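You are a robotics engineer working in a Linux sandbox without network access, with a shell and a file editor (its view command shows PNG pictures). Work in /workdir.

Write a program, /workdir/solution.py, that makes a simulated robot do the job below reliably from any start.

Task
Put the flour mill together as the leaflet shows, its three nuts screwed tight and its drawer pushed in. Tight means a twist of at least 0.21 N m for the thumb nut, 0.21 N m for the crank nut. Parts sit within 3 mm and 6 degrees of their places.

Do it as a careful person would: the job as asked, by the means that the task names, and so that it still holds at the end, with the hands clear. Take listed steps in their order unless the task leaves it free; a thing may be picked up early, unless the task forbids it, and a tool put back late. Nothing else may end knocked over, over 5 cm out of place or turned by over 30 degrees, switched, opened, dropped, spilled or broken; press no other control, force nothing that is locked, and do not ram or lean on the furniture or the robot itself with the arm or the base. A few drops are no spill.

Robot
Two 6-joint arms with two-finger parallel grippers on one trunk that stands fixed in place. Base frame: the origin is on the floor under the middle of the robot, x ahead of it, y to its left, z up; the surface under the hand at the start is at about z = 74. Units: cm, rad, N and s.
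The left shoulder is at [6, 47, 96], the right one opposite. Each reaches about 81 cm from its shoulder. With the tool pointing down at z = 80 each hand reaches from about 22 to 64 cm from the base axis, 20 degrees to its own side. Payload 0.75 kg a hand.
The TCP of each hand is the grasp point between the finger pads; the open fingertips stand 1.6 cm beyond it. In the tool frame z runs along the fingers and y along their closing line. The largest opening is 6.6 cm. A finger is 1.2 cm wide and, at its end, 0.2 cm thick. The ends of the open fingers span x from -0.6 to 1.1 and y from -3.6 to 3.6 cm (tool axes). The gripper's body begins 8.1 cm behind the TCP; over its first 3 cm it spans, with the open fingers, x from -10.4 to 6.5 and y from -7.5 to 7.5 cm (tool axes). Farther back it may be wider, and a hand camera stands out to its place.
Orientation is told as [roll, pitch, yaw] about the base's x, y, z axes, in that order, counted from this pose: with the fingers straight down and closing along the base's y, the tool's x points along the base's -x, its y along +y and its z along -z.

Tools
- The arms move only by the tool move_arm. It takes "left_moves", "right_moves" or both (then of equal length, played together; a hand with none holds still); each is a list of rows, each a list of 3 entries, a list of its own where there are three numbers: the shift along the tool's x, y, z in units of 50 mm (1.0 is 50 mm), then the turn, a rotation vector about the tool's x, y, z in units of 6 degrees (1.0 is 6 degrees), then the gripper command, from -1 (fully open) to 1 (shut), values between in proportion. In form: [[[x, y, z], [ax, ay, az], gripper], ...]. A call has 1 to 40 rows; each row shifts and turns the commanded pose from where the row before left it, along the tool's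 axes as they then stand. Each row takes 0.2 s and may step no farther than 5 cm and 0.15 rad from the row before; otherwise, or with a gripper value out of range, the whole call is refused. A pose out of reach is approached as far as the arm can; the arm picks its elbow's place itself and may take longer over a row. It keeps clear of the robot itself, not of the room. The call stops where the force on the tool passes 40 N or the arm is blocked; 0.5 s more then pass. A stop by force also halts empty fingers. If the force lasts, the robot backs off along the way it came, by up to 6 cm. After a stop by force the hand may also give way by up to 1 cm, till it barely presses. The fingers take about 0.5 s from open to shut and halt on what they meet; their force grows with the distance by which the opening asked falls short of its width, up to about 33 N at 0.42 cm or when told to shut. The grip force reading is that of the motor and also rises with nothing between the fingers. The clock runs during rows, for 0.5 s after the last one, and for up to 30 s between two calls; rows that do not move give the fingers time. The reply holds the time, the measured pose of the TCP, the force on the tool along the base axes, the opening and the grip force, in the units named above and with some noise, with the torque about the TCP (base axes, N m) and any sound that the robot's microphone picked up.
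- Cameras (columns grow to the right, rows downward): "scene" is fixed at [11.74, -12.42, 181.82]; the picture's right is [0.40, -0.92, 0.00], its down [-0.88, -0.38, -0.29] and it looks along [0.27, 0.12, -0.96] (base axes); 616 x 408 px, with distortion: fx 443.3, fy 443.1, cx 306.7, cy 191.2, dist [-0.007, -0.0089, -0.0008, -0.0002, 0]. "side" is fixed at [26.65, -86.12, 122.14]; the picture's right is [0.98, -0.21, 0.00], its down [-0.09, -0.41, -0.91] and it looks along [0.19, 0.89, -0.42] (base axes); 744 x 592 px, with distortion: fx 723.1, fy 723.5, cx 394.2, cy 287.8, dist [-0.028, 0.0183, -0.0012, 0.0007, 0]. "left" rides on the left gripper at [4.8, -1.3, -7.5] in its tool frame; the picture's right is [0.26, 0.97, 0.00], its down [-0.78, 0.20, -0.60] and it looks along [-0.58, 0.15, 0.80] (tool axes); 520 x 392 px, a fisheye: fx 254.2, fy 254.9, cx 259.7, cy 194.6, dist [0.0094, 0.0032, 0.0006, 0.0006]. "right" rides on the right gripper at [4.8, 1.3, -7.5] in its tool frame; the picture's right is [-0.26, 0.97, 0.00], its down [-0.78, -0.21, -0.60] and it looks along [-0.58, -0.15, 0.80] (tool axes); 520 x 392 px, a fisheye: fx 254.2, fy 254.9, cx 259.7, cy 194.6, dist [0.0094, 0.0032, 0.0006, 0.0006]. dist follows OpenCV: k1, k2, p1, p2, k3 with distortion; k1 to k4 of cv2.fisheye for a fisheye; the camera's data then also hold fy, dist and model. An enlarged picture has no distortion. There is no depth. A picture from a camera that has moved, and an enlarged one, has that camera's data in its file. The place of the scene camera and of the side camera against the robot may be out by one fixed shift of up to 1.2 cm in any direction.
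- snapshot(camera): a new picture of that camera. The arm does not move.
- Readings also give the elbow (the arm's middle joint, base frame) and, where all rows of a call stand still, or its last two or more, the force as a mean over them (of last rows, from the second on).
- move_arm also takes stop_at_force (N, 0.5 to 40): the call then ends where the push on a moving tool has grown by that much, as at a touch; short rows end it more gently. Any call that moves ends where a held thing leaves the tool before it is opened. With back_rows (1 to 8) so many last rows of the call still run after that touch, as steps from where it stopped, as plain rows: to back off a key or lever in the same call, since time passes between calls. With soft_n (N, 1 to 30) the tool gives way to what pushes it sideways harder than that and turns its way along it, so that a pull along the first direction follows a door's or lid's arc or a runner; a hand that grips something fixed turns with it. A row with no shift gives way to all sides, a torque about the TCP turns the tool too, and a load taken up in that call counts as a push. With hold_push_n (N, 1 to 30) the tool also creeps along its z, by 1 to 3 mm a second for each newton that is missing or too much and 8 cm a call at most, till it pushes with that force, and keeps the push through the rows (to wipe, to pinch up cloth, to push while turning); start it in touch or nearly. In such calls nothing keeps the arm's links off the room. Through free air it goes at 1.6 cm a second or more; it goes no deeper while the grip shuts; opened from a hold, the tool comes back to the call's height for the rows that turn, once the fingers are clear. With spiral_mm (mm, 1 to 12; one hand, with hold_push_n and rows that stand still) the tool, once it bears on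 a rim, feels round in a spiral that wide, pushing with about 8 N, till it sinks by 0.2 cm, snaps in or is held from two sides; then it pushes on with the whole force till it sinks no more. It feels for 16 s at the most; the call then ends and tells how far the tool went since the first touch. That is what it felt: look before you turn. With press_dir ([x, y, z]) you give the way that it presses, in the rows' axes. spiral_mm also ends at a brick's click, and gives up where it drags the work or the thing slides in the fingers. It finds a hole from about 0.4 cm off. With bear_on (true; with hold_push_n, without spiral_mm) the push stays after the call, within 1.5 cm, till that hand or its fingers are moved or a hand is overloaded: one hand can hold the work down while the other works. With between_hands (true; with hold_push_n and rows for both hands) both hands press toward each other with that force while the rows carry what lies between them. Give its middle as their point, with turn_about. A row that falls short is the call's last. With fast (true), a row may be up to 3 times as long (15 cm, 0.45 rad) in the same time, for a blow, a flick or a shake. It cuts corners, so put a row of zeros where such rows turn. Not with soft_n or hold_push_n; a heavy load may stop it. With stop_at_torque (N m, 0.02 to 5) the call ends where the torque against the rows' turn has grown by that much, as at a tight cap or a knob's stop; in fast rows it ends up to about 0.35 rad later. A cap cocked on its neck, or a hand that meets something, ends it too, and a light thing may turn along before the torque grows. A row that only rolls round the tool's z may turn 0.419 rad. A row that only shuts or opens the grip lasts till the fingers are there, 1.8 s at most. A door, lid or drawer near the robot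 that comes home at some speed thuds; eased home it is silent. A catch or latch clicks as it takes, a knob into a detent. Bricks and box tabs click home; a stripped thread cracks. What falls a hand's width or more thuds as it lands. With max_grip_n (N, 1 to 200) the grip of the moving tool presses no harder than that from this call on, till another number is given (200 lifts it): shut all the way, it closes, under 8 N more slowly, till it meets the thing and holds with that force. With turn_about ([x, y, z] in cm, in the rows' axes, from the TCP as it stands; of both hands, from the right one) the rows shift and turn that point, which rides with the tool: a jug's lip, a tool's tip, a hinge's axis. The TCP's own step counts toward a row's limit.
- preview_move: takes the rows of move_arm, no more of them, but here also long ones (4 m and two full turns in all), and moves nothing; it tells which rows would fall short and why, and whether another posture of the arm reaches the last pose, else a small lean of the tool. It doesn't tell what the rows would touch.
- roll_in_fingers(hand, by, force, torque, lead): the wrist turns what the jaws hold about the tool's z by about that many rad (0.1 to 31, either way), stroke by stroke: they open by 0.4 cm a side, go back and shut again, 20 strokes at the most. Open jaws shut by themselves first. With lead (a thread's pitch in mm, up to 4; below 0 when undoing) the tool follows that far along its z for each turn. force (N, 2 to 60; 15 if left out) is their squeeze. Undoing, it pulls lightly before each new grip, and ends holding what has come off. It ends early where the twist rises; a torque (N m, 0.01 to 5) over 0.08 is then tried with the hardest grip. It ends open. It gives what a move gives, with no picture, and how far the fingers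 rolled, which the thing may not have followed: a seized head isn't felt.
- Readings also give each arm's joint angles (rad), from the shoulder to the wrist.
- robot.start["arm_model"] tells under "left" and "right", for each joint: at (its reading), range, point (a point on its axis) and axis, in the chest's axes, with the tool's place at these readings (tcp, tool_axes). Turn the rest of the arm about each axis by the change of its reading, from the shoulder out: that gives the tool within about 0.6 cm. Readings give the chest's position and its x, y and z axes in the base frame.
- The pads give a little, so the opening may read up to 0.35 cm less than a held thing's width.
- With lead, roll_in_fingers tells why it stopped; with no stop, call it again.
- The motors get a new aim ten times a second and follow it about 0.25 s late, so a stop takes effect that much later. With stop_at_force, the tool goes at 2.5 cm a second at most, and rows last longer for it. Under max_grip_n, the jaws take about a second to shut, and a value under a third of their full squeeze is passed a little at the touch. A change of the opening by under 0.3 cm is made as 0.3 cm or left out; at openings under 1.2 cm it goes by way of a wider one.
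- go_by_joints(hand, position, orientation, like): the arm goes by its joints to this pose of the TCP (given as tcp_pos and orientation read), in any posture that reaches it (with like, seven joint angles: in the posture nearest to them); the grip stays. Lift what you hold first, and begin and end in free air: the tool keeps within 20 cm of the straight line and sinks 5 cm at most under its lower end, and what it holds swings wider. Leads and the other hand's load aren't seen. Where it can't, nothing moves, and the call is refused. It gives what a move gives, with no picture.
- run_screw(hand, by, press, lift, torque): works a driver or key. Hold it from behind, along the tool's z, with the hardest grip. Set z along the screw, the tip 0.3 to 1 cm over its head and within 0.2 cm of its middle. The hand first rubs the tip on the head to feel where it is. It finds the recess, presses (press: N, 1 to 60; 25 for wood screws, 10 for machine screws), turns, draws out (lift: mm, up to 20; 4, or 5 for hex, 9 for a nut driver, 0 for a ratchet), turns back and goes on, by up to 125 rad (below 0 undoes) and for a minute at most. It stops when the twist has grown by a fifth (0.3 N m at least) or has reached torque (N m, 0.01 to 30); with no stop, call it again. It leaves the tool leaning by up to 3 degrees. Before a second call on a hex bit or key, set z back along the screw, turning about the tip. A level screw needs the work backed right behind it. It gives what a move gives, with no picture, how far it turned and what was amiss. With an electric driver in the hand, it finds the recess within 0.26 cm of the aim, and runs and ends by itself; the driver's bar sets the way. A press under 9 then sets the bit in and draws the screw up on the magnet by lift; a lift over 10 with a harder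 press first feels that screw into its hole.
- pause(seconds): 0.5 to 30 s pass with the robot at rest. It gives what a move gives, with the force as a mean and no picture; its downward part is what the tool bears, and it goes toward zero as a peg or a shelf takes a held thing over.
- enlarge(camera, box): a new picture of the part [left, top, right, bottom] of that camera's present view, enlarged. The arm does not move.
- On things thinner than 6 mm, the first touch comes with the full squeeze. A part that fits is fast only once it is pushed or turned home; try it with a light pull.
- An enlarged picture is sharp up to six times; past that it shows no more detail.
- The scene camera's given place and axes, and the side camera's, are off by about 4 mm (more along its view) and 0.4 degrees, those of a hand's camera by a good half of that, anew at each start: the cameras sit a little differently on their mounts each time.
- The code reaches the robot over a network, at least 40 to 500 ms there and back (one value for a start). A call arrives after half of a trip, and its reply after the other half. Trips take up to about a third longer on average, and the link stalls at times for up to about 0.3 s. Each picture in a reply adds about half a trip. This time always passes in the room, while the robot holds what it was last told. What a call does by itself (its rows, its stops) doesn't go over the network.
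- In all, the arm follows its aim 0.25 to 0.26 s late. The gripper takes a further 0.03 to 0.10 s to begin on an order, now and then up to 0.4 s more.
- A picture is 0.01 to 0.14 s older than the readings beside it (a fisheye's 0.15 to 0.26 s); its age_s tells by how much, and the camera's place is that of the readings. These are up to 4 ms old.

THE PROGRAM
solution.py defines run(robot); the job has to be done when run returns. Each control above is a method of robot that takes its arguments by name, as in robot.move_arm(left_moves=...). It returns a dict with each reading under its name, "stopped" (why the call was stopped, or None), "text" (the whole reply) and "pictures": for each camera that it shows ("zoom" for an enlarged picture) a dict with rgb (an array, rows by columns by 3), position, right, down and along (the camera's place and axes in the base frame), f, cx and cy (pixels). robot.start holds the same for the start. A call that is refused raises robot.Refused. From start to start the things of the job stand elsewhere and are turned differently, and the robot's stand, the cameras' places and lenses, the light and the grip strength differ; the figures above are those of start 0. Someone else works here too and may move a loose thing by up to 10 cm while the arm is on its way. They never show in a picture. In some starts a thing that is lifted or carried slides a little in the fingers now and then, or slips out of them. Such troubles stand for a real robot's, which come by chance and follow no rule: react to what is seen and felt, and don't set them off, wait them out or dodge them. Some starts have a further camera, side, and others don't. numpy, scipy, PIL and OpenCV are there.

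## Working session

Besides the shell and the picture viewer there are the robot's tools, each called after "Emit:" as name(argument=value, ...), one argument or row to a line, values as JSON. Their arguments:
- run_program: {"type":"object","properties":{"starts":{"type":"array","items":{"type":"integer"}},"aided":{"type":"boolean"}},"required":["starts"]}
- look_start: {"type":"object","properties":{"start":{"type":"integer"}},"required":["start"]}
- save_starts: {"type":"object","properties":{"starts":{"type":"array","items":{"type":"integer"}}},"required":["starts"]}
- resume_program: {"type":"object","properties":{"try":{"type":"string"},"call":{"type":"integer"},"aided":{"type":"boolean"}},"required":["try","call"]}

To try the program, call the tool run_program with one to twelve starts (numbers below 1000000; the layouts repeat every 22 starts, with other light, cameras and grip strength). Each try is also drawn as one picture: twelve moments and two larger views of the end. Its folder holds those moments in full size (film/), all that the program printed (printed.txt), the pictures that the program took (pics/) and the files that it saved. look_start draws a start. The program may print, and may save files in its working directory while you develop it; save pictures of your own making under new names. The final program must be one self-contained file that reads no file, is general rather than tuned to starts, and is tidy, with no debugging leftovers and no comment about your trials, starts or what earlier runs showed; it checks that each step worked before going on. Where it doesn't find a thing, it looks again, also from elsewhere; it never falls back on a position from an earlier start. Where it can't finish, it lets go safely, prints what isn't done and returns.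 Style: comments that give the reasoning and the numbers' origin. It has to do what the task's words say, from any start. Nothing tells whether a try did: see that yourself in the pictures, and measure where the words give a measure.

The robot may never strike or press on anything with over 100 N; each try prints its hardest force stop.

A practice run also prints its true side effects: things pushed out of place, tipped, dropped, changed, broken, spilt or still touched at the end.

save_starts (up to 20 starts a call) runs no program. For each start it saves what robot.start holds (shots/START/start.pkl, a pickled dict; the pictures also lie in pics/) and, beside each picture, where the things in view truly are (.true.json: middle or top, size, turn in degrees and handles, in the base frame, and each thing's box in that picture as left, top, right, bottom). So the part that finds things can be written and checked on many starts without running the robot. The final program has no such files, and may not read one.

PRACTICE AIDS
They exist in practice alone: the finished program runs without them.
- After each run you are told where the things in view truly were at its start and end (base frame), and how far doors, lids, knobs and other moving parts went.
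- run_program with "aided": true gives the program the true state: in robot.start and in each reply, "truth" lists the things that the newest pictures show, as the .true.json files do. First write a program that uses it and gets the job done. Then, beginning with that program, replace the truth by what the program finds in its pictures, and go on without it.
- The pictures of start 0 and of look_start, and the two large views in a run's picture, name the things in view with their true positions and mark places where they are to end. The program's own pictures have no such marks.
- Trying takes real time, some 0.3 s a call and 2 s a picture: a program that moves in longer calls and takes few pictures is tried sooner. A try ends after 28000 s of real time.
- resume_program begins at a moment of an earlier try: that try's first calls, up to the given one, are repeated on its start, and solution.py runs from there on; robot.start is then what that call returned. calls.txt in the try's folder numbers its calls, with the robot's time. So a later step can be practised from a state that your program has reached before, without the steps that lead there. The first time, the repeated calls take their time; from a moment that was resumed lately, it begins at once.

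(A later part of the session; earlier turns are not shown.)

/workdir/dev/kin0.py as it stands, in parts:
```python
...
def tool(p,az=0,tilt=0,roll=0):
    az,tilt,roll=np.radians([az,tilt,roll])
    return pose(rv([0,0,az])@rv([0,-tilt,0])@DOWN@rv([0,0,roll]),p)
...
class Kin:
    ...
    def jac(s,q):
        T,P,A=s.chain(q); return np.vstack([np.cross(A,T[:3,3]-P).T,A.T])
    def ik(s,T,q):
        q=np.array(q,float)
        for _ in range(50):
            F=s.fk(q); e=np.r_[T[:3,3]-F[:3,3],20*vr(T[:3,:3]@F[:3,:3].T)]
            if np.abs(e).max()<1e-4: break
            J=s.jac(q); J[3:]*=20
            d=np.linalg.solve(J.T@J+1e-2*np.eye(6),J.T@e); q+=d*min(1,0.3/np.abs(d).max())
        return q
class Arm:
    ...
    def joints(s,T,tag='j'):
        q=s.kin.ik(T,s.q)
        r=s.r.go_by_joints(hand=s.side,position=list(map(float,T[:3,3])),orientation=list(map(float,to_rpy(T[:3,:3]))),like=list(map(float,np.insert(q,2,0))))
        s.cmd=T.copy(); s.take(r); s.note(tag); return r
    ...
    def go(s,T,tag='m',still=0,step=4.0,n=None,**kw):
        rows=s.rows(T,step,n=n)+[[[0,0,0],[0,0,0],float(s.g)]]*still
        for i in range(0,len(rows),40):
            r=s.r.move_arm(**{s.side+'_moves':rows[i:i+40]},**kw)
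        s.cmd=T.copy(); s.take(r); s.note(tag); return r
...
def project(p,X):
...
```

```bash
cd /workdir; d=$(ls -d runs/* | tail -1); cat $d/printed.txt | cut -c1-300; cat > dev/an1.py <<EOF
import sys; sys.path.insert(0,'/workdir/dev')
from kin0 import *
log=pickle.load(open('$d/log.pkl','rb')); K=Kin(pickle.load(open('shots/0/start.pkl','rb')),'right')
for l in log:
    qc=K.ik(l['cmd'],l['q']); qm=K.ik(l['T'],l['q']); J=K.jac(qm); J[:3]/=100
    tau=J.T@np.r_[l['F'],l['M']]
    print('%-5s'%l['tag'],np.round((l['T'][:3,3]-l['cmd'][:3,3])*10,1),'dq',np.round((qc-qm)*1000,1),'q',np.round(qm*1000-np.round(log[0]['q']*1000),1) if l['tag']!='rand' else np.round(qm,2),'tau',np.round(tau,2))
EOF
python3 dev/an1.py | awk 'NR<=66 || (NR>97 && NR<=118) || NR>157'
```

```text
[[-0.867 -0.17   0.469 41.93 ]
 [-0.16   0.985  0.061 -7.94 ]
 [-0.472 -0.022 -0.881 98.11 ]
 [ 0.     0.     0.     1.   ]] [ 0.958  0.386  1.381 -0.408  1.065  0.923] [ 0.959  0.352  1.38  -0.416  1.061  0.924]
[-100, -100, 100, 100] refused -100 is not a number from 0 to 520
[200, 0, 260, 60] 5.26 times; it has an f, cx and cy of its own 1337.0 458.3 1296.7 (520, 520, 3)
[200, 0, 230, 30] 7.63 times; it has an f, cx and cy of its own 1939.8 681.2 1931.2 (520, 520, 3)
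[100, 100, 400, 150] 1.45 times; it has an f, cx and cy of its own 368.9 281.3 375.6 (520, 520, 3)
j     [ -0.7   0.6 -18.9] dq [  0.  -34.1  -0.8  -6.6  -3.7  -1.2] q [ 0.6 -0.2 -0.3 -1.2 -0.2  2.3] tau [ 0.73  0.12 -2.78 -0.14 -2.07  0.05]
ax0   [ -1.5   0.5 -18.9] dq [ -1.  -31.7  -4.5  -6.6  -2.1  -0.8] q [-0.1 -0.5  0.3 -0.4 -1.5 -0.5] tau [ 0.73  0.49 -2.   -0.   -1.61  0.05]
ax0   [ -1.9  -0.1 -18.8] dq [ -1.9 -28.9  -9.2  -3.3  -0.3  -3.8] q [-1.1 -1.3  1.9 -2.8 -3.   0.2] tau [ 0.55  0.66 -0.84  0.1  -0.86  0.02]
ax0   [ -2.1  -0.4 -18.6] dq [ -1.9 -27.5 -10.7  -3.2  -0.3  -3.9] q [-2.9 -0.7  0.3 -2.1 -2.8 -2.1] tau [ 0.39  0.84 -0.48  0.08 -0.64  0.01]
ax0   [ -2.6  -0.7 -18.2] dq [ -2.4 -25.3 -12.6  -2.8  -0.7  -1. ] q [-4.1 -0.8 -0.9 -1.6 -2.1 -7.4] tau [ 0.1   1.44  1.19  0.24  0.25 -0.01]
ax0   [ -2.7  -1.8 -17.7] dq [ -1.5 -22.1 -15.9  -2.4  -1.1  -2.1] q [-6.8 -2.  -0.8 -1.1 -1.4 -8.6] tau [0.04 1.24 1.02 0.13 0.3  0.  ]
ax0   [ -3.   -2.  -17.3] dq [ -2.3 -19.9 -18.6  -0.2   0.3  -4.2] q [-7.7 -2.2 -1.2 -2.5 -2.4 -8.9] tau [-0.06  1.25  1.2   0.14  0.41 -0.01]
ax0   [ -2.6  -2.1 -15.6] dq [ -0.5 -17.  -17.7  -3.4   1.2   0.3] q [-11.3  -3.1  -5.3   1.6  -3.  -15.8] tau [-0.22  1.38  1.64  0.16  0.66  0.  ]
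ax0   [ -3.2  -2.  -14.9] dq [ -2.2 -14.8 -19.4  -1.2   1.3  -3.8] q [-11.4  -3.2  -6.8   0.3  -2.7 -13.9] tau [-0.05  1.19  1.78  0.23  0.84 -0.04]
ax0   [ -2.8  -1.8 -13.2] dq [ -1.7 -13.3 -16.6  -1.9   0.3  -1.5] q [-13.7  -2.6 -12.9   1.8  -1.4 -18.6] tau [-0.28  1.11  2.07  0.18  1.12 -0.03]
ax0   [ -1.9  -1.4 -10.9] dq [ -0.  -11.4 -12.5  -4.2   1.    2.2] q [-17.1  -2.4 -20.2   5.   -1.7 -24.6] tau [-0.47  0.98  2.19  0.14  1.2  -0.02]
ax0   [ -0.9  -1.4 -10.8] dq [  1.1 -12.9 -10.5  -2.6   1.8   1.6] q [-16.5  -3.  -18.9   2.5  -2.9 -21.7] tau [-0.09  0.22  0.5   0.01  0.27 -0.03]
ax0   [  0.1  -1.4 -10.8] dq [  2.6 -15.5  -6.6  -2.8   0.3   1.7] q [-16.2  -2.5 -19.7   1.8  -1.7 -19.4] tau [ 0.08 -0.29 -0.64 -0.07 -0.34 -0.01]
ax0   [  1.   -1.5 -11. ] dq [  4.4 -17.8  -3.3  -4.2  -0.8   3.4] q [-16.2  -2.2 -19.7   2.4  -0.9 -18.8] tau [ 0.31 -0.46 -1.75 -0.18 -1.09 -0.  ]
ax0   [  0.1  -0.9 -12.2] dq [  2.7 -18.9  -5.   -5.2   0.3   2.4] q [-12.8  -3.2 -14.9   2.5  -2.4 -15.5] tau [ 0.34 -0.49 -1.93 -0.15 -1.21 -0.01]
ax0   [  0.8  -0.8 -12.3] dq [  3.9 -20.7  -2.6  -5.7   0.2   3.8] q [-12.2  -3.4 -14.1   2.2  -2.6 -14.6] tau [ 0.33 -0.08 -1.56 -0.09 -1.17  0.02]
ax0   [  0.6  -0.8 -13.9] dq [  3.9 -22.3  -4.9  -6.4   2.2   3.7] q [-10.4  -3.8  -8.7   2.   -4.9 -12.1] tau [ 0.48 -0.22 -1.91 -0.05 -1.36  0.01]
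ax0   [  1.2  -0.9 -14.1] dq [  5.  -25.1  -0.6  -7.5  -1.6   5.8] q [ -9.7  -3.1  -9.8   2.2  -1.5 -11.8] tau [ 0.6  -0.4  -2.16 -0.06 -1.43  0.03]
ax0   [  0.   -0.8 -15.6] dq [  2.8 -25.5  -4.6  -6.7  -0.8   2.9] q [-5.8 -4.8 -2.7  0.5 -2.5 -6.5] tau [ 0.41  0.11 -2.01 -0.14 -1.54  0.01]
ax0   [  0.8  -0.9 -15.8] dq [  4.4 -26.9  -3.   -7.2  -0.3   4.6] q [-5.6 -5.3 -1.2  0.2 -3.3 -5.9] tau [ 0.51 -0.03 -2.24 -0.12 -1.63  0.03]
ax0   [  0.2  -0.2 -16.8] dq [  2.1 -29.7  -1.8  -5.8  -1.9   1.3] q [-1.5 -4.5  0.7 -2.1 -2.  -0.3] tau [ 0.71 -0.09 -2.51 -0.13 -1.83 -0.01]
ax0   [  1.   -0.3 -16.8] dq [  3.7 -31.    0.2  -6.5  -1.9   3.3] q [-1.3 -5.2  1.8 -2.3 -2.2  0.2] tau [ 0.55  0.21 -2.32 -0.1  -1.8   0.03]
ax0   [  0.9  -0.9 -18.1] dq [  4.2 -31.8  -2.5  -6.4  -1.3   2.5] q [-0.  -6.5  7.6 -3.2 -3.1  3.3] tau [ 0.62  0.24 -2.56 -0.08 -1.97  0.06]
ax0   [  0.2  -0.3 -18.6] dq [  2.3 -32.4  -3.3  -5.6  -0.8  -0.1] q [ 3.8 -7.8 11.3 -4.9 -3.8  8.3] tau [ 0.69  0.12 -2.7  -0.11 -2.02  0.04]
ax0   [  1.   -0.3 -18.2] dq [  3.7 -33.7   0.1  -6.5  -2.1   2.3] q [ 4.1 -8.5 11.  -4.8 -2.8  8.2] tau [ 0.39  0.28 -2.42 -0.16 -1.91  0.04]
ax0   [  0.8  -0.8 -17.7] dq [  4.  -31.6  -1.6  -6.8  -2.3   2.8] q [  5.6 -12.6  15.7  -5.4  -2.8  10. ] tau [ 0.52  0.18 -2.55 -0.15 -1.95  0.02]
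ax0   [  0.4  -0.7 -18.3] dq [  3.5 -31.   -4.6  -6.7   0.5   3.2] q [  8.  -15.1  21.7  -6.3  -5.8  12. ] tau [ 0.7   0.48 -2.37 -0.08 -1.89  0.03]
ax0   [ -0.6  -0.8 -18.1] dq [  1.8 -28.6  -7.6  -6.    0.3   1.2] q [  7.9 -15.5  21.7  -6.1  -5.4  11.7] tau [ 0.42  0.56 -1.45 -0.03 -1.35 -0.  ]
ax0   [ -1.7  -0.7 -17.9] dq [ -0.6 -27.1  -9.3  -4.6  -1.3  -3.4] q [  8.5 -15.1  20.3  -6.7  -3.6  13.9] tau [ 0.05  0.76 -0.57  0.02 -0.67  0.04]
ax0   [ -2.5  -0.7 -17.5] dq [ -1.8 -24.8 -11.5  -4.8  -1.1  -2.5] q [  7.8 -15.5  19.6  -5.6  -3.6  10.6] tau [ 0.32  1.06  0.17  0.13 -0.29 -0.  ]
ax0   [ -3.1  -0.8 -17.1] dq [ -2.8 -21.5 -15.7  -3.3   1.8  -3.7] q [  7.1 -16.7  20.8  -6.3  -6.2   9.4] tau [-0.17  1.51  1.55  0.18  0.5  -0.04]
ax0   [ -2.5  -1.9 -16.8] dq [ -1.2 -20.6 -16.2  -2.2  -0.   -3.4] q [  3.6 -15.7  18.1  -6.5  -4.1   6.8] tau [-0.1   1.02  0.84  0.1   0.27 -0.02]
ax0   [ -2.3  -2.3 -15.3] dq [ -0.5 -16.7 -18.   -1.4   1.8  -2.6] q [  1.1 -17.5  16.9  -6.4  -5.6   3.6] tau [-0.16  1.21  1.63  0.17  0.75 -0.02]
ax1   [ -1.4  -1.9 -12.8] dq [  0.8 -14.5 -14.2  -2.4   2.3  -0.7] q [  1.1 -16.9   8.7  -5.6  -4.3   2.3] tau [-0.26  1.31  2.03  0.16  0.88 -0.08]
ax1   [ -1.2  -2.7 -12.3] dq [  2.2 -12.3 -15.9  -3.    2.4  -0.7] q [  1.  -16.3   6.   -5.   -2.5   3. ] tau [-0.6   0.94  1.97  0.14  1.05  0.01]
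ax1   [ -0.8  -3.2 -11.3] dq [  3.3  -8.9 -18.7  -2.2   5.8  -0. ] q [  1.1 -16.8   4.4  -5.9  -3.9   2.8] tau [-0.46  0.66  2.11  0.18  1.22 -0.04]
ax1   [-0.5 -3.5 -9.8] dq [  4.2  -6.1 -18.5  -2.4   5.8   0.9] q [  1.5 -16.6  -0.3  -5.8  -2.    2.4] tau [-0.61  0.64  2.03  0.09  1.2  -0.03]
ax1   [-1.4 -3.4 -9. ] dq [  2.7  -3.6 -19.7  -2.9   4.8   2.1] q [  4.2 -16.3  -3.6  -5.4   0.9   1.8] tau [-0.67  0.69  2.52  0.14  1.52 -0.03]
ax1   [-0.6 -3.1 -7.9] dq [  3.6  -4.1 -15.8  -2.8   4.1   2.2] q [  4.6 -12.9 -11.9  -5.5   3.6   2.2] tau [-0.95  0.58  2.53  0.06  1.63 -0.03]
ax1   [-0.4 -2.5 -8.2] dq [  3.2  -6.4 -13.3  -2.8   3.7   1.9] q [  6.2  -7.7 -19.   -5.6   6.    3. ] tau [-0.66  0.43  2.47  0.16  1.58 -0.04]
ax1   [-0.7 -3.  -8.3] dq [  3.2  -4.3 -16.8  -2.5   5.    1.3] q [  7.3  -6.8 -20.1  -6.    6.6   4.1] tau [-0.73  0.71  2.5   0.16  1.52 -0.03]
ax1   [-0.5 -3.  -7.8] dq [  3.6  -4.4 -14.9  -3.    3.6   2.5] q [  8.2  -3.8 -26.4  -5.5  10.1   3.5] tau [-0.65  0.41  2.23  0.14  1.47 -0.02]
ax1   [-0.4 -3.2 -8.5] dq [  4.1  -5.9 -14.3  -3.8   2.1   3.9] q [  8.9   0.6 -31.7  -4.8  13.5   2.6] tau [-0.65  0.71  2.58  0.18  1.58 -0.05]
ax1   [-0.4 -2.1 -8.4] dq [  2.8  -7.3 -12.4  -3.    4.    2.6] q [  9.   -0.9 -29.   -5.5   9.6   3.4] tau [-0.29  0.5   1.73  0.14  1.03 -0.07]
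ax1   [-0.4 -1.1 -8.4] dq [  1.6 -10.2  -7.9  -2.9   2.    2. ] q [  9.   -0.9 -29.   -5.5   9.6   3.4] tau [-0.37  0.05  0.88 -0.04  0.64 -0.06]
ax1   [-0.4 -0.1 -8.6] dq [  0.4 -14.8  -0.8  -3.9  -3.1   3.3] q [  8.9   0.7 -31.5  -4.5  12.8   1.7] tau [ 0.23 -0.71 -1.22 -0.16 -0.57  0.  ]
ax1   [-0.9  0.7 -9.5] dq [ -1.4 -16.7  -1.   -2.8  -2.    0.4] q [  9.6  -0.3 -26.8  -5.5   9.7   4. ] tau [ 0.48 -0.82 -1.67 -0.21 -0.81 -0.03]
ax1   [ -0.9   1.2 -10.7] dq [ -2.  -20.3   1.4  -3.1  -3.4   0.5] q [  8.9   0.5 -24.6  -5.2   9.1   3.4] tau [ 0.59 -0.71 -1.81 -0.15 -1.01 -0.  ]
ax1   [ -0.9   1.  -12.3] dq [ -1.5 -22.   -0.9  -3.5  -1.7  -0.2] q [  7.2  -0.8 -17.9  -4.7   5.5   3.6] tau [ 0.41 -0.52 -1.95 -0.21 -1.16 -0.02]
ax1   [ -0.4   1.  -13.3] dq [ -0.7 -25.4   1.6  -4.   -3.3   0.4] q [  5.1  -0.3 -16.   -4.2   5.2   2.4] tau [ 0.51 -0.38 -2.08 -0.18 -1.31  0.02]
ax1   [ -1.3   1.1 -15.7] dq [ -2.6 -28.1  -1.5  -2.7  -3.   -2. ] q [ 5.8 -0.5 -8.4 -5.3  2.9  4.2] tau [ 0.78 -0.29 -2.33 -0.12 -1.55 -0.  ]
ax1   [ -0.9   0.7 -16.9] dq [ -1.2 -29.8  -2.3  -3.7  -2.1  -1.1] q [ 3.1 -1.6 -3.2 -4.3  0.1  2.8] tau [ 0.66 -0.01 -2.38 -0.21 -1.7  -0.02]
ax1   [ -0.6   0.7 -18. ] dq [ -1.  -32.5  -1.6  -2.8  -2.4  -2.1] q [ 1.7 -1.8  0.5 -5.1 -1.4  3.1] tau [ 0.78  0.1  -2.57 -0.15 -1.88  0.  ]
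ax1   [ -1.4   0.7 -18.6] dq [ -1.9 -32.1  -3.7  -3.9  -2.4  -2.8] q [ 1.3 -5.   7.  -3.9 -3.4  3.3] tau [ 0.95  0.34 -2.48 -0.15 -1.91 -0.04]
ax1   [ -0.9   0.4 -19. ] dq [ -0.7 -32.5  -4.5  -4.   -0.8  -2.1] q [-1.2 -7.4 12.1 -3.7 -6.8  2. ] tau [ 0.81  0.32 -2.53 -0.13 -1.93  0.01]
ax1   [ -1.2   1.4 -18.3] dq [ -2.7 -33.   -2.   -2.6  -1.4  -3.9] q [-0.4 -9.7 14.  -5.  -8.1  3.2] tau [ 0.84  0.33 -2.41 -0.15 -1.92 -0.03]
ax1   [ -0.7   1.  -18.3] dq [ -1.7 -33.4  -1.5  -2.2  -1.9  -3.1] q [ -2.8 -12.2  17.8  -5.3  -9.5   1.7] tau [ 0.72  0.2  -2.57 -0.17 -1.95  0.03]
ax1   [ -1.5   0.5 -18.7] dq [ -2.  -31.5  -5.4  -3.5  -1.5  -3.3] q [ -3.8 -16.9  26.   -3.9 -11.8   1.3] tau [ 0.83  0.2  -2.56 -0.16 -1.89 -0.03]
ax1   [ -1.2   0.3 -18.3] dq [ -1.2 -31.2  -4.4  -3.9  -2.3  -2. ] q [ -5.8 -20.   29.3  -3.4 -12.9  -0.7] tau [ 1.02  0.35 -2.42 -0.12 -1.85 -0.04]
ax1   [ -1.2  -0.8 -18.1] dq [  0.2 -28.   -8.7  -4.2  -0.8  -1. ] q [ -6.  -20.4  29.3  -3.2 -12.6  -1. ] tau [ 0.52  0.55 -1.43 -0.04 -1.21  0.03]
ax1   [ -1.2  -1.8 -17.9] dq [  1.  -24.3 -14.3  -2.2   2.5  -2.1] q [ -5.4 -21.3  30.6  -5.3 -14.    0.7] tau [ 0.26  0.9  -0.39  0.02 -0.61 -0.01]
ax1   [ -1.3  -2.6 -17.4] dq [  2.7 -20.9 -17.5  -5.1   4.    1. ] q [ -5.9 -21.9  29.5  -2.5 -13.6  -1.7] tau [-0.05  1.55  1.36  0.23  0.28  0.01]
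ax1   [ -0.9  -3.2 -16.3] dq [  3.7 -18.5 -18.1  -4.1   3.9   0.1] q [ -5.6 -21.5  25.7  -3.6 -11.6  -0.3] tau [-0.28  1.27  1.71  0.22  0.66  0.02]
ax1   [ -1.   -2.6 -14.4] dq [  2.9 -15.2 -17.9  -3.8   6.1   0.4] q [ -3.6 -21.9  21.2  -4.  -11.9   0.1] tau [-0.54  1.23  2.02  0.21  0.87  0.01]
ax1   [ -0.6  -2.9 -12.7] dq [  3.5 -13.2 -15.8  -3.2   3.8   0.2] q [ -2.9 -21.   14.7  -4.7  -7.7   0.8] tau [-0.22  0.98  2.06  0.24  0.98 -0.03]
ax2   [ -0.6  -3.  -12.6] dq [  3.1 -13.5 -15.   -2.1   2.    0.4] q [ -2.5 -21.3  11.4  -5.1  -3.1  -0.8] tau [-0.35  0.91  1.98  0.21  0.98 -0.01]
rot0  [-1.9 -2.3 -8.9] dq [  1.8  -7.6 -11.6  -8.   -2.3   3.6] q [  1.9 -21.7   2.9  -7.2  10.    2.7] tau [-0.63  0.59  2.3   0.26  1.39  0.05]
rot0  [-1.3 -2.9 -8.9] dq [  4.7  -5.3 -15.1 -11.    2.9   7.9] q [  2.1 -18.9  -1.2 -11.4  16.6   3.5] tau [-0.58  0.61  2.56  0.34  1.57  0.04]
rot0  [-0.9 -2.8 -8.5] dq [  5.5  -5.9 -12.9 -12.1   2.1   5.3] q [  4.3 -13.3 -11.2 -17.3  29.1  11. ] tau [-0.83  0.53  2.5   0.25  1.59  0.02]
rot0  [-0.9 -2.9 -8.5] dq [  4.9  -5.6 -13.7  -9.9   2.3   8.7] q [  7.8  -8.4 -18.1 -26.4  40.6  12.3] tau [-0.62  0.52  2.42  0.34  1.53  0.05]
rot0  [-1.4 -2.5 -8.7] dq [  2.7  -7.4 -11.7  -7.5  -1.2   4. ] q [ 13.   -1.4 -28.  -35.6  55.9  21.5] tau [-0.69  0.42  2.32  0.26  1.52 -0.  ]
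rot0  [-1.4 -2.2 -8.6] dq [  3.9  -5.3 -14.5 -11.1   4.4   7.2] q [ 14.7   1.7 -33.1 -38.7  62.   22.7] tau [-0.95  0.63  2.52  0.27  1.59  0.06]
rot0  [-0.9 -1.3 -8.1] dq [ -0.3 -10.9  -6.2   0.2  -3.3  -3.3] q [ 16.    2.1 -33.5 -43.2  57.9  28.8] tau [-0.55 -0.17  0.46 -0.03  0.63  0.02]
rot0  [-1.3  0.7 -9. ] dq [ -2.7 -16.7   0.4  -1.5  -5.4  -0.7] q [ 15.5   2.6 -32.2 -34.8  48.2  21.7] tau [ 0.46 -0.98 -1.68 -0.22 -0.79  0.01]
rot0  [ -1.1   0.3 -11.8] dq [ -1.7 -21.2  -0.5  -2.5  -5.8   3.2] q [ 11.5   2.  -23.6 -26.9  36.9  13.1] tau [ 0.41 -0.35 -1.81 -0.26 -1.11 -0.02]
rot0  [ -1.    0.8 -13.4] dq [ -4.5 -27.    2.7   4.5  -9.6  -3.5] q [ 11.3   2.7 -19.1 -26.8  29.1  14.9] tau [ 0.47 -0.26 -1.97 -0.27 -1.28 -0.05]
rot0  [ -0.8  -0.1 -17.7] dq [ -2.6 -30.8  -4.4   3.7  -3.9  -4.4] q [  6.3   1.5  -4.3 -18.9  11.7  10.7] tau [ 0.86 -0.01 -2.43 -0.18 -1.77 -0.01]
rot0  [ -0.6   0.4 -18.3] dq [ -2.6 -32.5  -3.7   3.6  -2.1  -1.3] q [  3.2  -1.8   2.6 -11.5  -1.7   2.3] tau [ 1.05  0.34 -2.05 -0.05 -1.6  -0.01]
rot0  [ -0.6   0.3 -18.3] dq [ -2.6 -32.4  -3.7   3.9  -2.5  -5.8] q [  0.1  -6.7  10.2  -4.4 -13.    1.4] tau [ 0.93  0.31 -2.48 -0.17 -1.88 -0.02]
rot0  [ -0.8   0.8 -18.6] dq [ -4.2 -32.9  -4.7   6.9  -0.7  -7.4] q [ -1.4 -11.1  18.5   0.3 -26.4  -2.6] tau [ 1.03  0.13 -2.62 -0.16 -1.94 -0.  ]
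rot0  [ -0.9   0.2 -18.3] dq [ -2.3 -31.8  -4.1   1.6  -3.1  -4.2] q [ -6.5 -16.9  25.3  13.3 -35.6 -11.7] tau [ 0.79  0.29 -2.29 -0.16 -1.82 -0.03]
rot0  [ -1.1   0.8 -19. ] dq [ -4.  -34.2  -2.5   3.7  -4.1  -4.4] q [ -8.1 -19.1  31.1  19.  -46.1 -17.6] tau [ 0.77  0.31 -2.53 -0.22 -1.88 -0.02]
rot0  [ -2.2  -1.9 -19.2] dq [ -0.8 -28.4  -9.9  -3.5  -7.7   0.8] q [ -8.  -20.3  31.1  18.4 -31.  -16.7] tau [ 0.01  1.3   0.45  0.15 -0.14  0.04]
rot0  [ -1.   -2.8 -17.6] dq [  3.4 -23.4 -13.1  -6.6  -1.4   7.5] q [ -9.1 -20.6  27.   13.8 -25.7 -17.6] tau [-0.35  1.56  1.52  0.2   0.51  0.  ]
rot0  [ -1.8  -2.7 -16.3] dq [  1.1 -17.7 -19.5  -2.2   4.1  -1.5] q [ -3.6 -21.5  25.9   1.7 -19.6  -2.9] tau [-0.24  1.38  1.69  0.28  0.57  0.02]
rot0  [ -1.4  -2.4 -12.9] dq [  3.  -13.9 -14.1  -8.    1.4   1.7] q [ -2.4 -20.3  13.    0.1  -5.3  -0.6] tau [-0.65  0.94  1.93  0.23  0.95  0.07]
rot1  [ -1.2  -2.7 -10.6] dq [  1.   -9.9 -15.1   0.7   1.2  -5. ] q [ -3.  -20.6   4.9   2.6   4.8  -3.6] tau [-0.6   0.73  2.19  0.14  1.26 -0.  ]
rand  [ -0.1   1.3 -10.1] dq [ -2.7 -23.6  -3.2   0.3   3.1  -0.2] q [ 0.6   0.03  1.85 -0.42  1.11  1.68] tau [ 0.54  0.34 -1.96 -0.24 -1.47 -0.05]
rand  [-2.2 -1.8 -7. ] dq [ -0.8  -3.8 -13.6   3.   -0.8  -3.2] q [ 0.65  0.11  1.58  0.13  1.06 -0.85] tau [ 0.12  0.46  2.22 -0.14  1.22 -0.01]
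rand  [-2.8  0.1 -9.6] dq [ -0.6  -8.6 -16.   -4.   -0.   -2.1] q [ 0.32 -0.09  1.78 -0.26  1.1   0.68] tau [-0.24  1.01  1.73  0.18  0.56  0.02]
rand  [-0.7  0.5 -2.2] dq [ 0.7 -3.8 -1.7 -6.1  2.   1.5] q [ 0.75 -0.05  1.9  -0.33  1.14  1.35] tau [ 0.03 -0.76 -0.63 -0.1  -0.22  0.  ]
rand  [-2.2 -1.7 -6.7] dq [  1.8   2.  -22.8  -0.7   9.1  -0.1] q [ 0.39 -0.04  1.62  0.22  1.29 -0.5 ] tau [ 0.31  0.43  2.14 -0.21  1.17 -0.06]
rand  [-1.4 -0.7 -0.6] dq [ 1.6  1.1 -2.3 -3.8 -4.5  7.4] q [ 0.46  0.04  1.75  0.05  1.09 -0.37] tau [ 0.01 -0.97 -1.    0.13 -0.11  0.02]
rand  [-2.8 -0.  -7.9] dq [ -4.5  -4.1 -17.7  -0.    1.5  -0.9] q [ 0.91  0.33  1.13 -0.23  1.51  0.67] tau [-0.21  0.64  2.3   0.26  1.56  0.02]
rand  [ -0.3   0.6 -10.7] dq [ -2.3 -22.1  -6.2   1.4   0.6  -6.6] q [ 0.44  0.08  1.62  0.05  1.36 -0.31] tau [-0.11  0.02 -2.33 -0.05 -1.65  0.02]
rand  [-1.9 -0.5 -6.6] dq [ -1.9  -4.5 -13.8  -3.4   3.4  -0. ] q [ 1.08  0.13  1.5  -0.43  1.39  0.81] tau [-0.44  0.3   1.96  0.35  1.15 -0.01]
rand  [ 0.2  0.1 -4.8] dq [-0.6 -9.2 -5.8  0.7  5.1 -7. ] q [ 0.33 -0.14  1.84  0.05  1.33 -0.87] tau [ 0.   -0.19 -0.82 -0.07 -0.61 -0.01]
rand  [-0.7 -0.4 -1.9] dq [ 2.5 -5.1  0.2 -4.1 -5.5  2. ] q [ 0.39 -0.1   1.91  0.    1.19  0.18] tau [-0.15 -0.89 -0.92 -0.04 -0.01  0.02]
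rand  [-1.9 -1.  -7.2] dq [  0.3  -6.6 -11.8  -6.8   1.1   4.5] q [ 1.04  0.35  1.27 -0.32  1.48  1.86] tau [-0.5   0.52  2.18  0.25  1.39  0.  ]
rand  [ -0.3  -1.4 -15.3] dq [  0.3 -23.2 -10.8   2.   -3.6  -7.6] q [ 0.94  0.35  1.25 -0.24  1.35  1.35] tau [-0.15  1.3   1.44  0.04  0.61 -0.02]
rand  [ -0.8   1.7 -16. ] dq [ -5.2 -25.5 -12.    2.8   0.3 -10. ] q [ 0.52  0.21  1.38 -0.07  1.32  0.57] tau [ 0.06  0.92 -0.77 -0.04 -1.17  0.03]
rand  [-0.6 -1.8 -6.1] dq [  1.2  -2.4 -16.3   1.8   5.3  -2. ] q [0.75 0.27 1.26 0.01 1.57 0.05] tau [ 0.05  0.75  2.43 -0.    1.44  0.02]
rand  [-0.6 -0.7 -5. ] dq [-0.2 -7.8 -0.1  2.  -6.4 -4.8] q [0.73 0.38 1.37 0.06 0.89 0.35] tau [ 0.13 -1.12 -1.13  0.05 -0.3  -0.02]
rand  [  0.5   1.8 -18.7] dq [  1.2 -34.1  -6.7  -6.1  -2.7  -4.6] q [ 0.95  0.27  1.26 -0.04  1.41 -0.09] tau [ 0.13  1.57  0.55  0.11 -0.4   0.02]
rand  [-1.1 -0.7 -8.2] dq [  0.6 -10.8  -6.6  -3.   -3.    3.9] q [ 0.79  0.49  1.06 -0.1   1.4   0.93] tau [-0.41  0.88  2.61 -0.03  1.84  0.01]
rand  [  0.5   3.1 -11.5] dq [  0.7 -28.7   1.7  -7.5   1.7  -1. ] q [ 1.03  0.15  1.52 -0.37  1.49  1.03] tau [ 0.53  0.15 -2.11 -0.09 -1.73 -0.01]
rand  [-2.4 -2.1 -7.7] dq [  2.   -4.9 -15.1  -5.3  -4.4  -4.9] q [ 0.72  0.16  1.41 -0.4   1.42  0.72] tau [-0.71  0.28  1.85  0.14  1.47  0.03]
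rand  [ 2.6  2.1 -9.9] dq [ -0.3 -23.9  -3.3  -0.7   6.5  -0.9] q [ 0.6  -0.    1.56 -0.03  1.48 -0.03] tau [ 0.13 -0.07 -2.2  -0.01 -1.71  0.01]
rand  [-1.3 -0.6 -3.3] dq [ 1.8 -4.2 -3.6 -4.4 -3.1  6.4] q [ 0.4   0.07  1.72 -0.15  1.09  0.58] tau [ 0.04 -0.96 -1.11 -0.14 -0.17 -0.02]
rand  [-4.4 -1.5 -8.4] dq [ -3.2  -3.9 -17.5  -0.7  -2.6  -8.7] q [ 0.66  0.12  1.65 -0.25  1.04  0.77] tau [-0.24  0.41  2.16  0.23  1.4   0.04]
rand  [ -1.4   0.8 -14.7] dq [ -4.2 -23.6 -10.3   3.8  -1.6  -8.5] q [ 0.44  0.06  1.67 -0.02  1.   -0.34] tau [ 0.13  0.96 -0.11 -0.02 -0.59 -0.03]
rand  [-1.9 -0.9 -6.6] dq [ -3.  -10.   -4.4   3.   -6.2   0.8] q [ 0.85  0.31  1.41 -0.02  1.23  0.42] tau [ 0.24  0.8   2.56  0.06  1.45 -0.03]
rand  [ 1.1  1.9 -5.8] dq [ -3.4 -22.1   4.2   1.3   0.4  -5.8] q [ 0.64 -0.17  2.   -0.02  1.19  0.35] tau [ 0.05 -0.01 -1.91 -0.02 -1.43 -0.01]
rand  [-3.  -0.8 -6.9] dq [  0.3  -1.4 -19.5  -1.7   1.9   2. ] q [ 0.33  0.13  1.42 -0.13  1.47  0.68] tau [-0.15  0.37  1.97  0.14  1.14 -0.02]
rand  [-0.8 -2.1 -8. ] dq [  1.1   4.5 -34.2   0.3  14.9   0.8] q [ 0.89  0.52  0.86 -0.11  1.7   1.29] tau [-0.17  1.19  2.79  0.03  2.06 -0.03]
rand  [  1.    0.3 -14.4] dq [ -3.1 -28.2  -3.8   8.6   1.9 -10.6] q [ 0.49  0.29  1.36  0.08  1.38 -0.88] tau [-0.14 -0.08 -2.6  -0.06 -1.97 -0.01]
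rand  [  0.4  -0.8 -19.4] dq [  2.1 -32.1  -5.1   0.  -10.1  -0.2] q [ 0.62  0.28  1.36  0.18  1.1  -0.14] tau [-0.34  1.01 -1.11  0.03 -1.15  0.03]
rand  [ -0.5   0.7 -11.3] dq [ -2.2 -26.4   1.2   1.1  -8.1  -6.1] q [ 0.33  0.03  1.8   0.09  0.98 -0.59] tau [-0.19  0.04 -2.26  0.1  -1.39  0.04]
rand  [-1.2 -1.6 -6.5] dq [ -0.2  -4.1 -14.4   1.    1.4   6.5] q [ 0.86  0.39  1.12 -0.05  1.56  0.49] tau [ 0.    0.82  2.43 -0.02  1.56 -0.02]
rand  [ 2.3 -0.3 -8.1] dq [  2.6 -20.9  -1.9  -0.4   0.3  -1.8] q [0.28 0.01 1.52 0.   1.63 0.19] tau [ 0.03 -0.03 -2.01 -0.04 -1.56  0.02]
rand  [-3.2 -3.  -6.6] dq [  2.4  -3.8 -12.   -5.3  -9.6   5.7] q [ 0.66  0.3   1.36 -0.28  1.29  0.62] tau [-0.3   0.67  2.38  0.29  1.69  0.02]
rand  [  0.7   0.3 -16.7] dq [  2.6 -30.  -10.6  -4.5  -3.2   3.5] q [ 0.75  0.23  1.29 -0.23  1.56  1.4 ] tau [-0.05  1.49  0.65  0.01 -0.44  0.  ]
rand  [-0.4  0.  -7.4] dq [ -4.2 -24.4   4.    6.5 -10.7  -8.4] q [ 0.6  -0.02  1.84 -0.01  1.31 -0.13] tau [-0.    0.09 -2.11 -0.02 -1.27 -0.  ]
rand  [-3.2 -2.2 -8. ] dq [  0.1  -2.4 -16.7   3.3  -5.1   2.2] q [ 0.46  0.03  1.59  0.11  1.08 -0.64] tau [ 0.18  0.58  2.27 -0.1   1.52 -0.04]
rand  [ 1.1 -0.3 -3.8] dq [  4.  -11.2  -1.8  -2.8   0.6   6.1] q [ 0.29 -0.39  1.97  0.05  1.32 -0.54] tau [ 0.05 -0.12 -1.59  0.02 -1.14 -0.  ]
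rand  [-1.5 -2.2 -6.7] dq [  4.   -5.3 -12.9  -1.9  -0.2   1.1] q [ 0.47 -0.01  1.64 -0.07  1.27  0.59] tau [-0.1   0.41  1.82  0.09  0.98 -0.02]
rand  [ 0.2 -1.8 -9.9] dq [  4.2 -18.2  -9.2  -0.8   2.7   2. ] q [ 0.74 -0.08  1.89  0.    1.1   0.51] tau [-0.02  0.17 -2.09 -0.09 -1.29 -0.03]
```

```bash
cd /workdir; cat >> dev/kin0.py <<'EOF'
def zoom(robot,cam,campic,X,rad):
    X=np.array(X,float); pts=X+rad*np.array([campic['right'],-np.array(campic['right']),campic['down'],-np.array(campic['down'])])
    uv=project(campic,pts); h,w=campic['rgb'].shape[:2]
    b=[max(0,uv[:,0].min()),max(0,uv[:,1].min()),min(w,uv[:,0].max()),min(h,uv[:,1].max())]
    if b[2]-b[0]<8 or b[3]-b[1]<8: return None
    return robot.enlarge(camera=cam,box=[int(round(v)) for v in b])['pictures']['zoom']
EOF
cat > solution.py <<'EOF'
import sys; sys.path.insert(0,'/workdir/dev')
from kin0 import *
def run(robot):
    log=[]; R=Arm(robot,'right',log); L=Arm(robot,'left',log); out={}
    R.joints(tool([30,-45,108],az=0)); L.joints(tool([30,45,108],az=0))
    truth=robot.snapshot(camera='scene')['truth']; out['truth']=truth
    for cam in ('side','scene'):
        P=robot.start['pictures'][cam]
        for i,t in enumerate(truth):
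            if 'leaflet' in t['name']: continue
            out[cam,t['name'],i]=zoom(robot,cam,P,t['centre'],max(3,0.56*np.linalg.norm(t['size'])))
    side=robot.start['pictures']['side']
    A=R if side['position'][1]<0 else L; s=np.sign(side['position'][1])
    for k,(az,g) in enumerate(((0,-1),(0,1),(90,-1),(90,1),(-90,-1))):
        A.g=g
        A.go(tool([40,s*30,97],az=az*-s-10*-s),still=2)
        p=zoom(robot,'side',side,A.T[:3,3]+[0,0,8],13); out['grip',k,0]=p
        if p: p['T']=A.T
        p=zoom(robot,'side',side,A.T[:3,3]+[0,0,2],5); out['grip',k,1]=p
        if p: p['T']=A.T
    pickle.dump(out,open('out.pkl','wb'))
EOF
```

```text
(no output)
```

Emit:
run_program(
  starts=[0,3],
  aided=true,
)

```text
start 0: the program ran to its end; ended at 21 s after 49 calls; force stops 0; side effects: none; picture: runs/007_start0/film.png
truly, at the start (base frame, cm): flour mill base middle [46.5, -2.0, 83.5], turned -92.0 degrees; flour drawer middle [38.0, -36.5, 76.2], turned 87.0 degrees; bushing middle [46.3, 39.1, 76.9], turned -93.0 degrees; bushing middle [46.0, 33.1, 76.9], turned -93.0 degrees; spindle middle [52.5, 22.8, 82.1], turned -93.0 degrees; cone burr middle [45.1, 25.7, 77.6], turned -93.0 degrees; burr housing middle [29.4, -10.7, 76.3], turned -30.0 degrees; hopper middle [39.7, -24.7, 76.6], turned -153.0 degrees; spacer middle [53.8, 38.8, 80.4], turned -93.0 degrees; spacer middle [53.5, 32.8, 80.4], turned -93.0 degrees; bridge bar middle [38.5, 33.5, 77.2], turned -93.0 degrees; crank middle [48.8, -26.3, 76.9], turned 87.0 degrees; thumb nut middle [34.8, 11.6, 74.7], turned 65.0 degrees; thumb nut middle [30.4, 1.7, 74.7], turned -32.0 degrees; crank nut middle [38.4, 21.5, 77.3], turned 87.0 degrees; mill parts board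 middle [45.9, 30.1, 76.0], turned -93.0 degrees
truly, at the end (base frame, cm): flour mill base middle [46.5, -2.0, 83.5], turned -92.0 degrees; flour drawer middle [38.0, -36.5, 76.2], turned 87.0 degrees; bushing middle [46.3, 39.1, 76.9], turned -93.0 degrees; bushing middle [46.0, 33.1, 76.9], turned -93.0 degrees; spindle middle [52.5, 22.8, 82.1], turned -93.0 degrees; cone burr middle [45.1, 25.7, 77.6], turned -93.0 degrees; burr housing middle [29.4, -10.7, 76.3], turned -30.0 degrees; hopper middle [39.7, -24.7, 76.6], turned -153.0 degrees; spacer middle [53.8, 38.8, 80.4], turned -93.0 degrees; spacer middle [53.5, 32.8, 80.4], turned -93.0 degrees; bridge bar middle [38.5, 33.5, 77.2], turned -93.0 degrees; crank middle [48.8, -26.3, 76.9], turned 87.0 degrees; thumb nut middle [34.8, 11.6, 74.7], turned 65.0 degrees; thumb nut middle [30.4, 1.7, 74.7], turned -32.0 degrees; crank nut middle [38.4, 21.5, 77.3], turned 87.0 degrees; flour mill leaflet middle [64.9, -21.7, 87.3], turned -89.0 degrees

start 3: the program ran to its end; ended at 31 s after 49 calls; force stops 0; side effects: none; picture: runs/007_start3/film.png
truly, at the start (base frame, cm): flour mill base middle [46.1, 8.0, 83.5], turned -90.0 degrees; flour drawer middle [33.8, -29.2, 76.2], turned 43.0 degrees; bushing middle [45.1, 49.3, 76.9], turned -89.0 degrees; bushing middle [45.2, 43.3, 76.9], turned -89.0 degrees; spindle middle [52.5, 33.5, 82.1], turned -89.0 degrees; cone burr middle [44.9, 35.8, 77.6], turned -89.0 degrees; burr housing middle [30.2, -12.7, 76.3], turned 111.0 degrees; hopper middle [44.6, -12.4, 76.6], turned -64.0 degrees; spacer middle [52.6, 49.5, 80.4], turned -89.0 degrees; spacer middle [52.7, 43.5, 80.4], turned -89.0 degrees; bridge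 bar middle [37.7, 43.2, 77.2], turned -89.0 degrees; crank middle [49.1, -27.1, 76.9], turned 113.0 degrees; thumb nut middle [27.8, 7.3, 74.7], turned -85.0 degrees; thumb nut middle [34.7, 1.7, 74.7], turned 141.0 degrees; crank nut middle [38.5, 31.2, 77.3], turned 91.0 degrees; mill parts board middle [45.3, 40.3, 76.0], turned -89.0 degrees
truly, at the end (base frame, cm): flour mill base middle [46.1, 8.0, 83.5], turned -90.0 degrees; flour drawer middle [33.8, -29.2, 76.2], turned 43.0 degrees; bushing middle [45.1, 49.3, 76.9], turned -89.0 degrees; bushing middle [45.2, 43.3, 76.9], turned -89.0 degrees; spindle middle [52.5, 33.5, 82.1], turned -89.0 degrees; cone burr middle [44.9, 35.8, 77.6], turned -89.0 degrees; burr housing middle [30.2, -12.7, 76.3], turned 111.0 degrees; hopper middle [44.6, -12.4, 76.6], turned -64.0 degrees; spacer middle [52.6, 49.5, 80.4], turned -89.0 degrees; spacer middle [52.7, 43.5, 80.4], turned -89.0 degrees; bridge bar middle [37.7, 43.2, 77.2], turned -89.0 degrees; crank middle [49.1, -27.1, 76.9], turned 113.0 degrees; thumb nut middle [27.8, 7.3, 74.7], turned -85.0 degrees; thumb nut middle [34.7, 1.7, 74.7], turned 141.0 degrees; crank nut middle [38.5, 31.2, 77.3], turned 91.0 degrees; mill parts board middle [45.3, 40.3, 76.0], turned -89.0 degrees
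```

```bash
cd /workdir; cat > dev/mont.py <<'EOF'
import numpy as np
from PIL import Image, ImageDraw
def mont(ims,path,cols=3,size=None,gamma=1.0,labels=None):
    ims=[Image.fromarray(np.uint8(255*(np.asarray(i)[...,:3]/255.)**gamma)) for i in ims]
    if size: ims=[i.resize((size,int(size*i.size[1]/i.size[0])),Image.LANCZOS) for i in ims]
    w=max(i.size[0] for i in ims); h=max(i.size[1] for i in ims)
    W=Image.new('RGB',(w*cols,h*((len(ims)+cols-1)//cols)))
    for j,i in enumerate(ims):
        if labels: ImageDraw.Draw(i).text((3,3),str(labels[j]),fill=(255,255,0))
        W.paste(i,((j%cols)*w,(j//cols)*h))
    W.save(path)
EOF
python3 -c "
import sys; sys.path.insert(0,'dev')
from mont import *; import pickle
o=pickle.load(open('runs/007_start3/out.pkl','rb'))
ks=[k for k in o if k[0]=='side' and o[k] is not None and k[1] in ('bushing','spindle','cone burr','spacer','bridge bar','crank nut','thumb nut','flour mill base')]
print(ks)
mont([o[k]['rgb'] for k in ks if k[2] not in (3,9,13)][:9],'/tmp/a.png',3,660,0.75)
o=pickle.load(open('runs/007_start0/out.pkl','rb'))
ks=[k for k in o if k[0]=='grip' and o[k] is not None]
print([(k,o[k]['T'][:3,3]) for k in ks])
mont([o[k]['rgb'] for k in ks[:8]+ks[8:9]],'/tmp/b.png',3,660,0.6)
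"
```

```text
[('side', 'flour mill base', 0), ('side', 'bushing', 2), ('side', 'bushing', 3), ('side', 'spindle', 4), ('side', 'cone burr', 5), ('side', 'spacer', 8), ('side', 'spacer', 9), ('side', 'bridge bar', 10), ('side', 'thumb nut', 12), ('side', 'thumb nut', 13), ('side', 'crank nut', 14)]
[(('grip', 0, 0), array([ 39.45, -30.27,  96.49])), (('grip', 0, 1), array([ 39.45, -30.27,  96.49])), (('grip', 1, 0), array([ 39.63, -30.15,  96.52])), (('grip', 1, 1), array([ 39.63, -30.15,  96.52])), (('grip', 2, 0), array([ 39.76, -30.23,  96.53])), (('grip', 2, 1), array([ 39.76, -30.23,  96.53])), (('grip', 3, 0), array([ 39.78, -30.22,  96.54])), (('grip', 3, 1), array([ 39.78, -30.22,  96.54])), (('grip', 4, 0), array([ 39.81, -30.21,  96.54])), (('grip', 4, 1), array([ 39.81, -30.21,  96.54]))]
```

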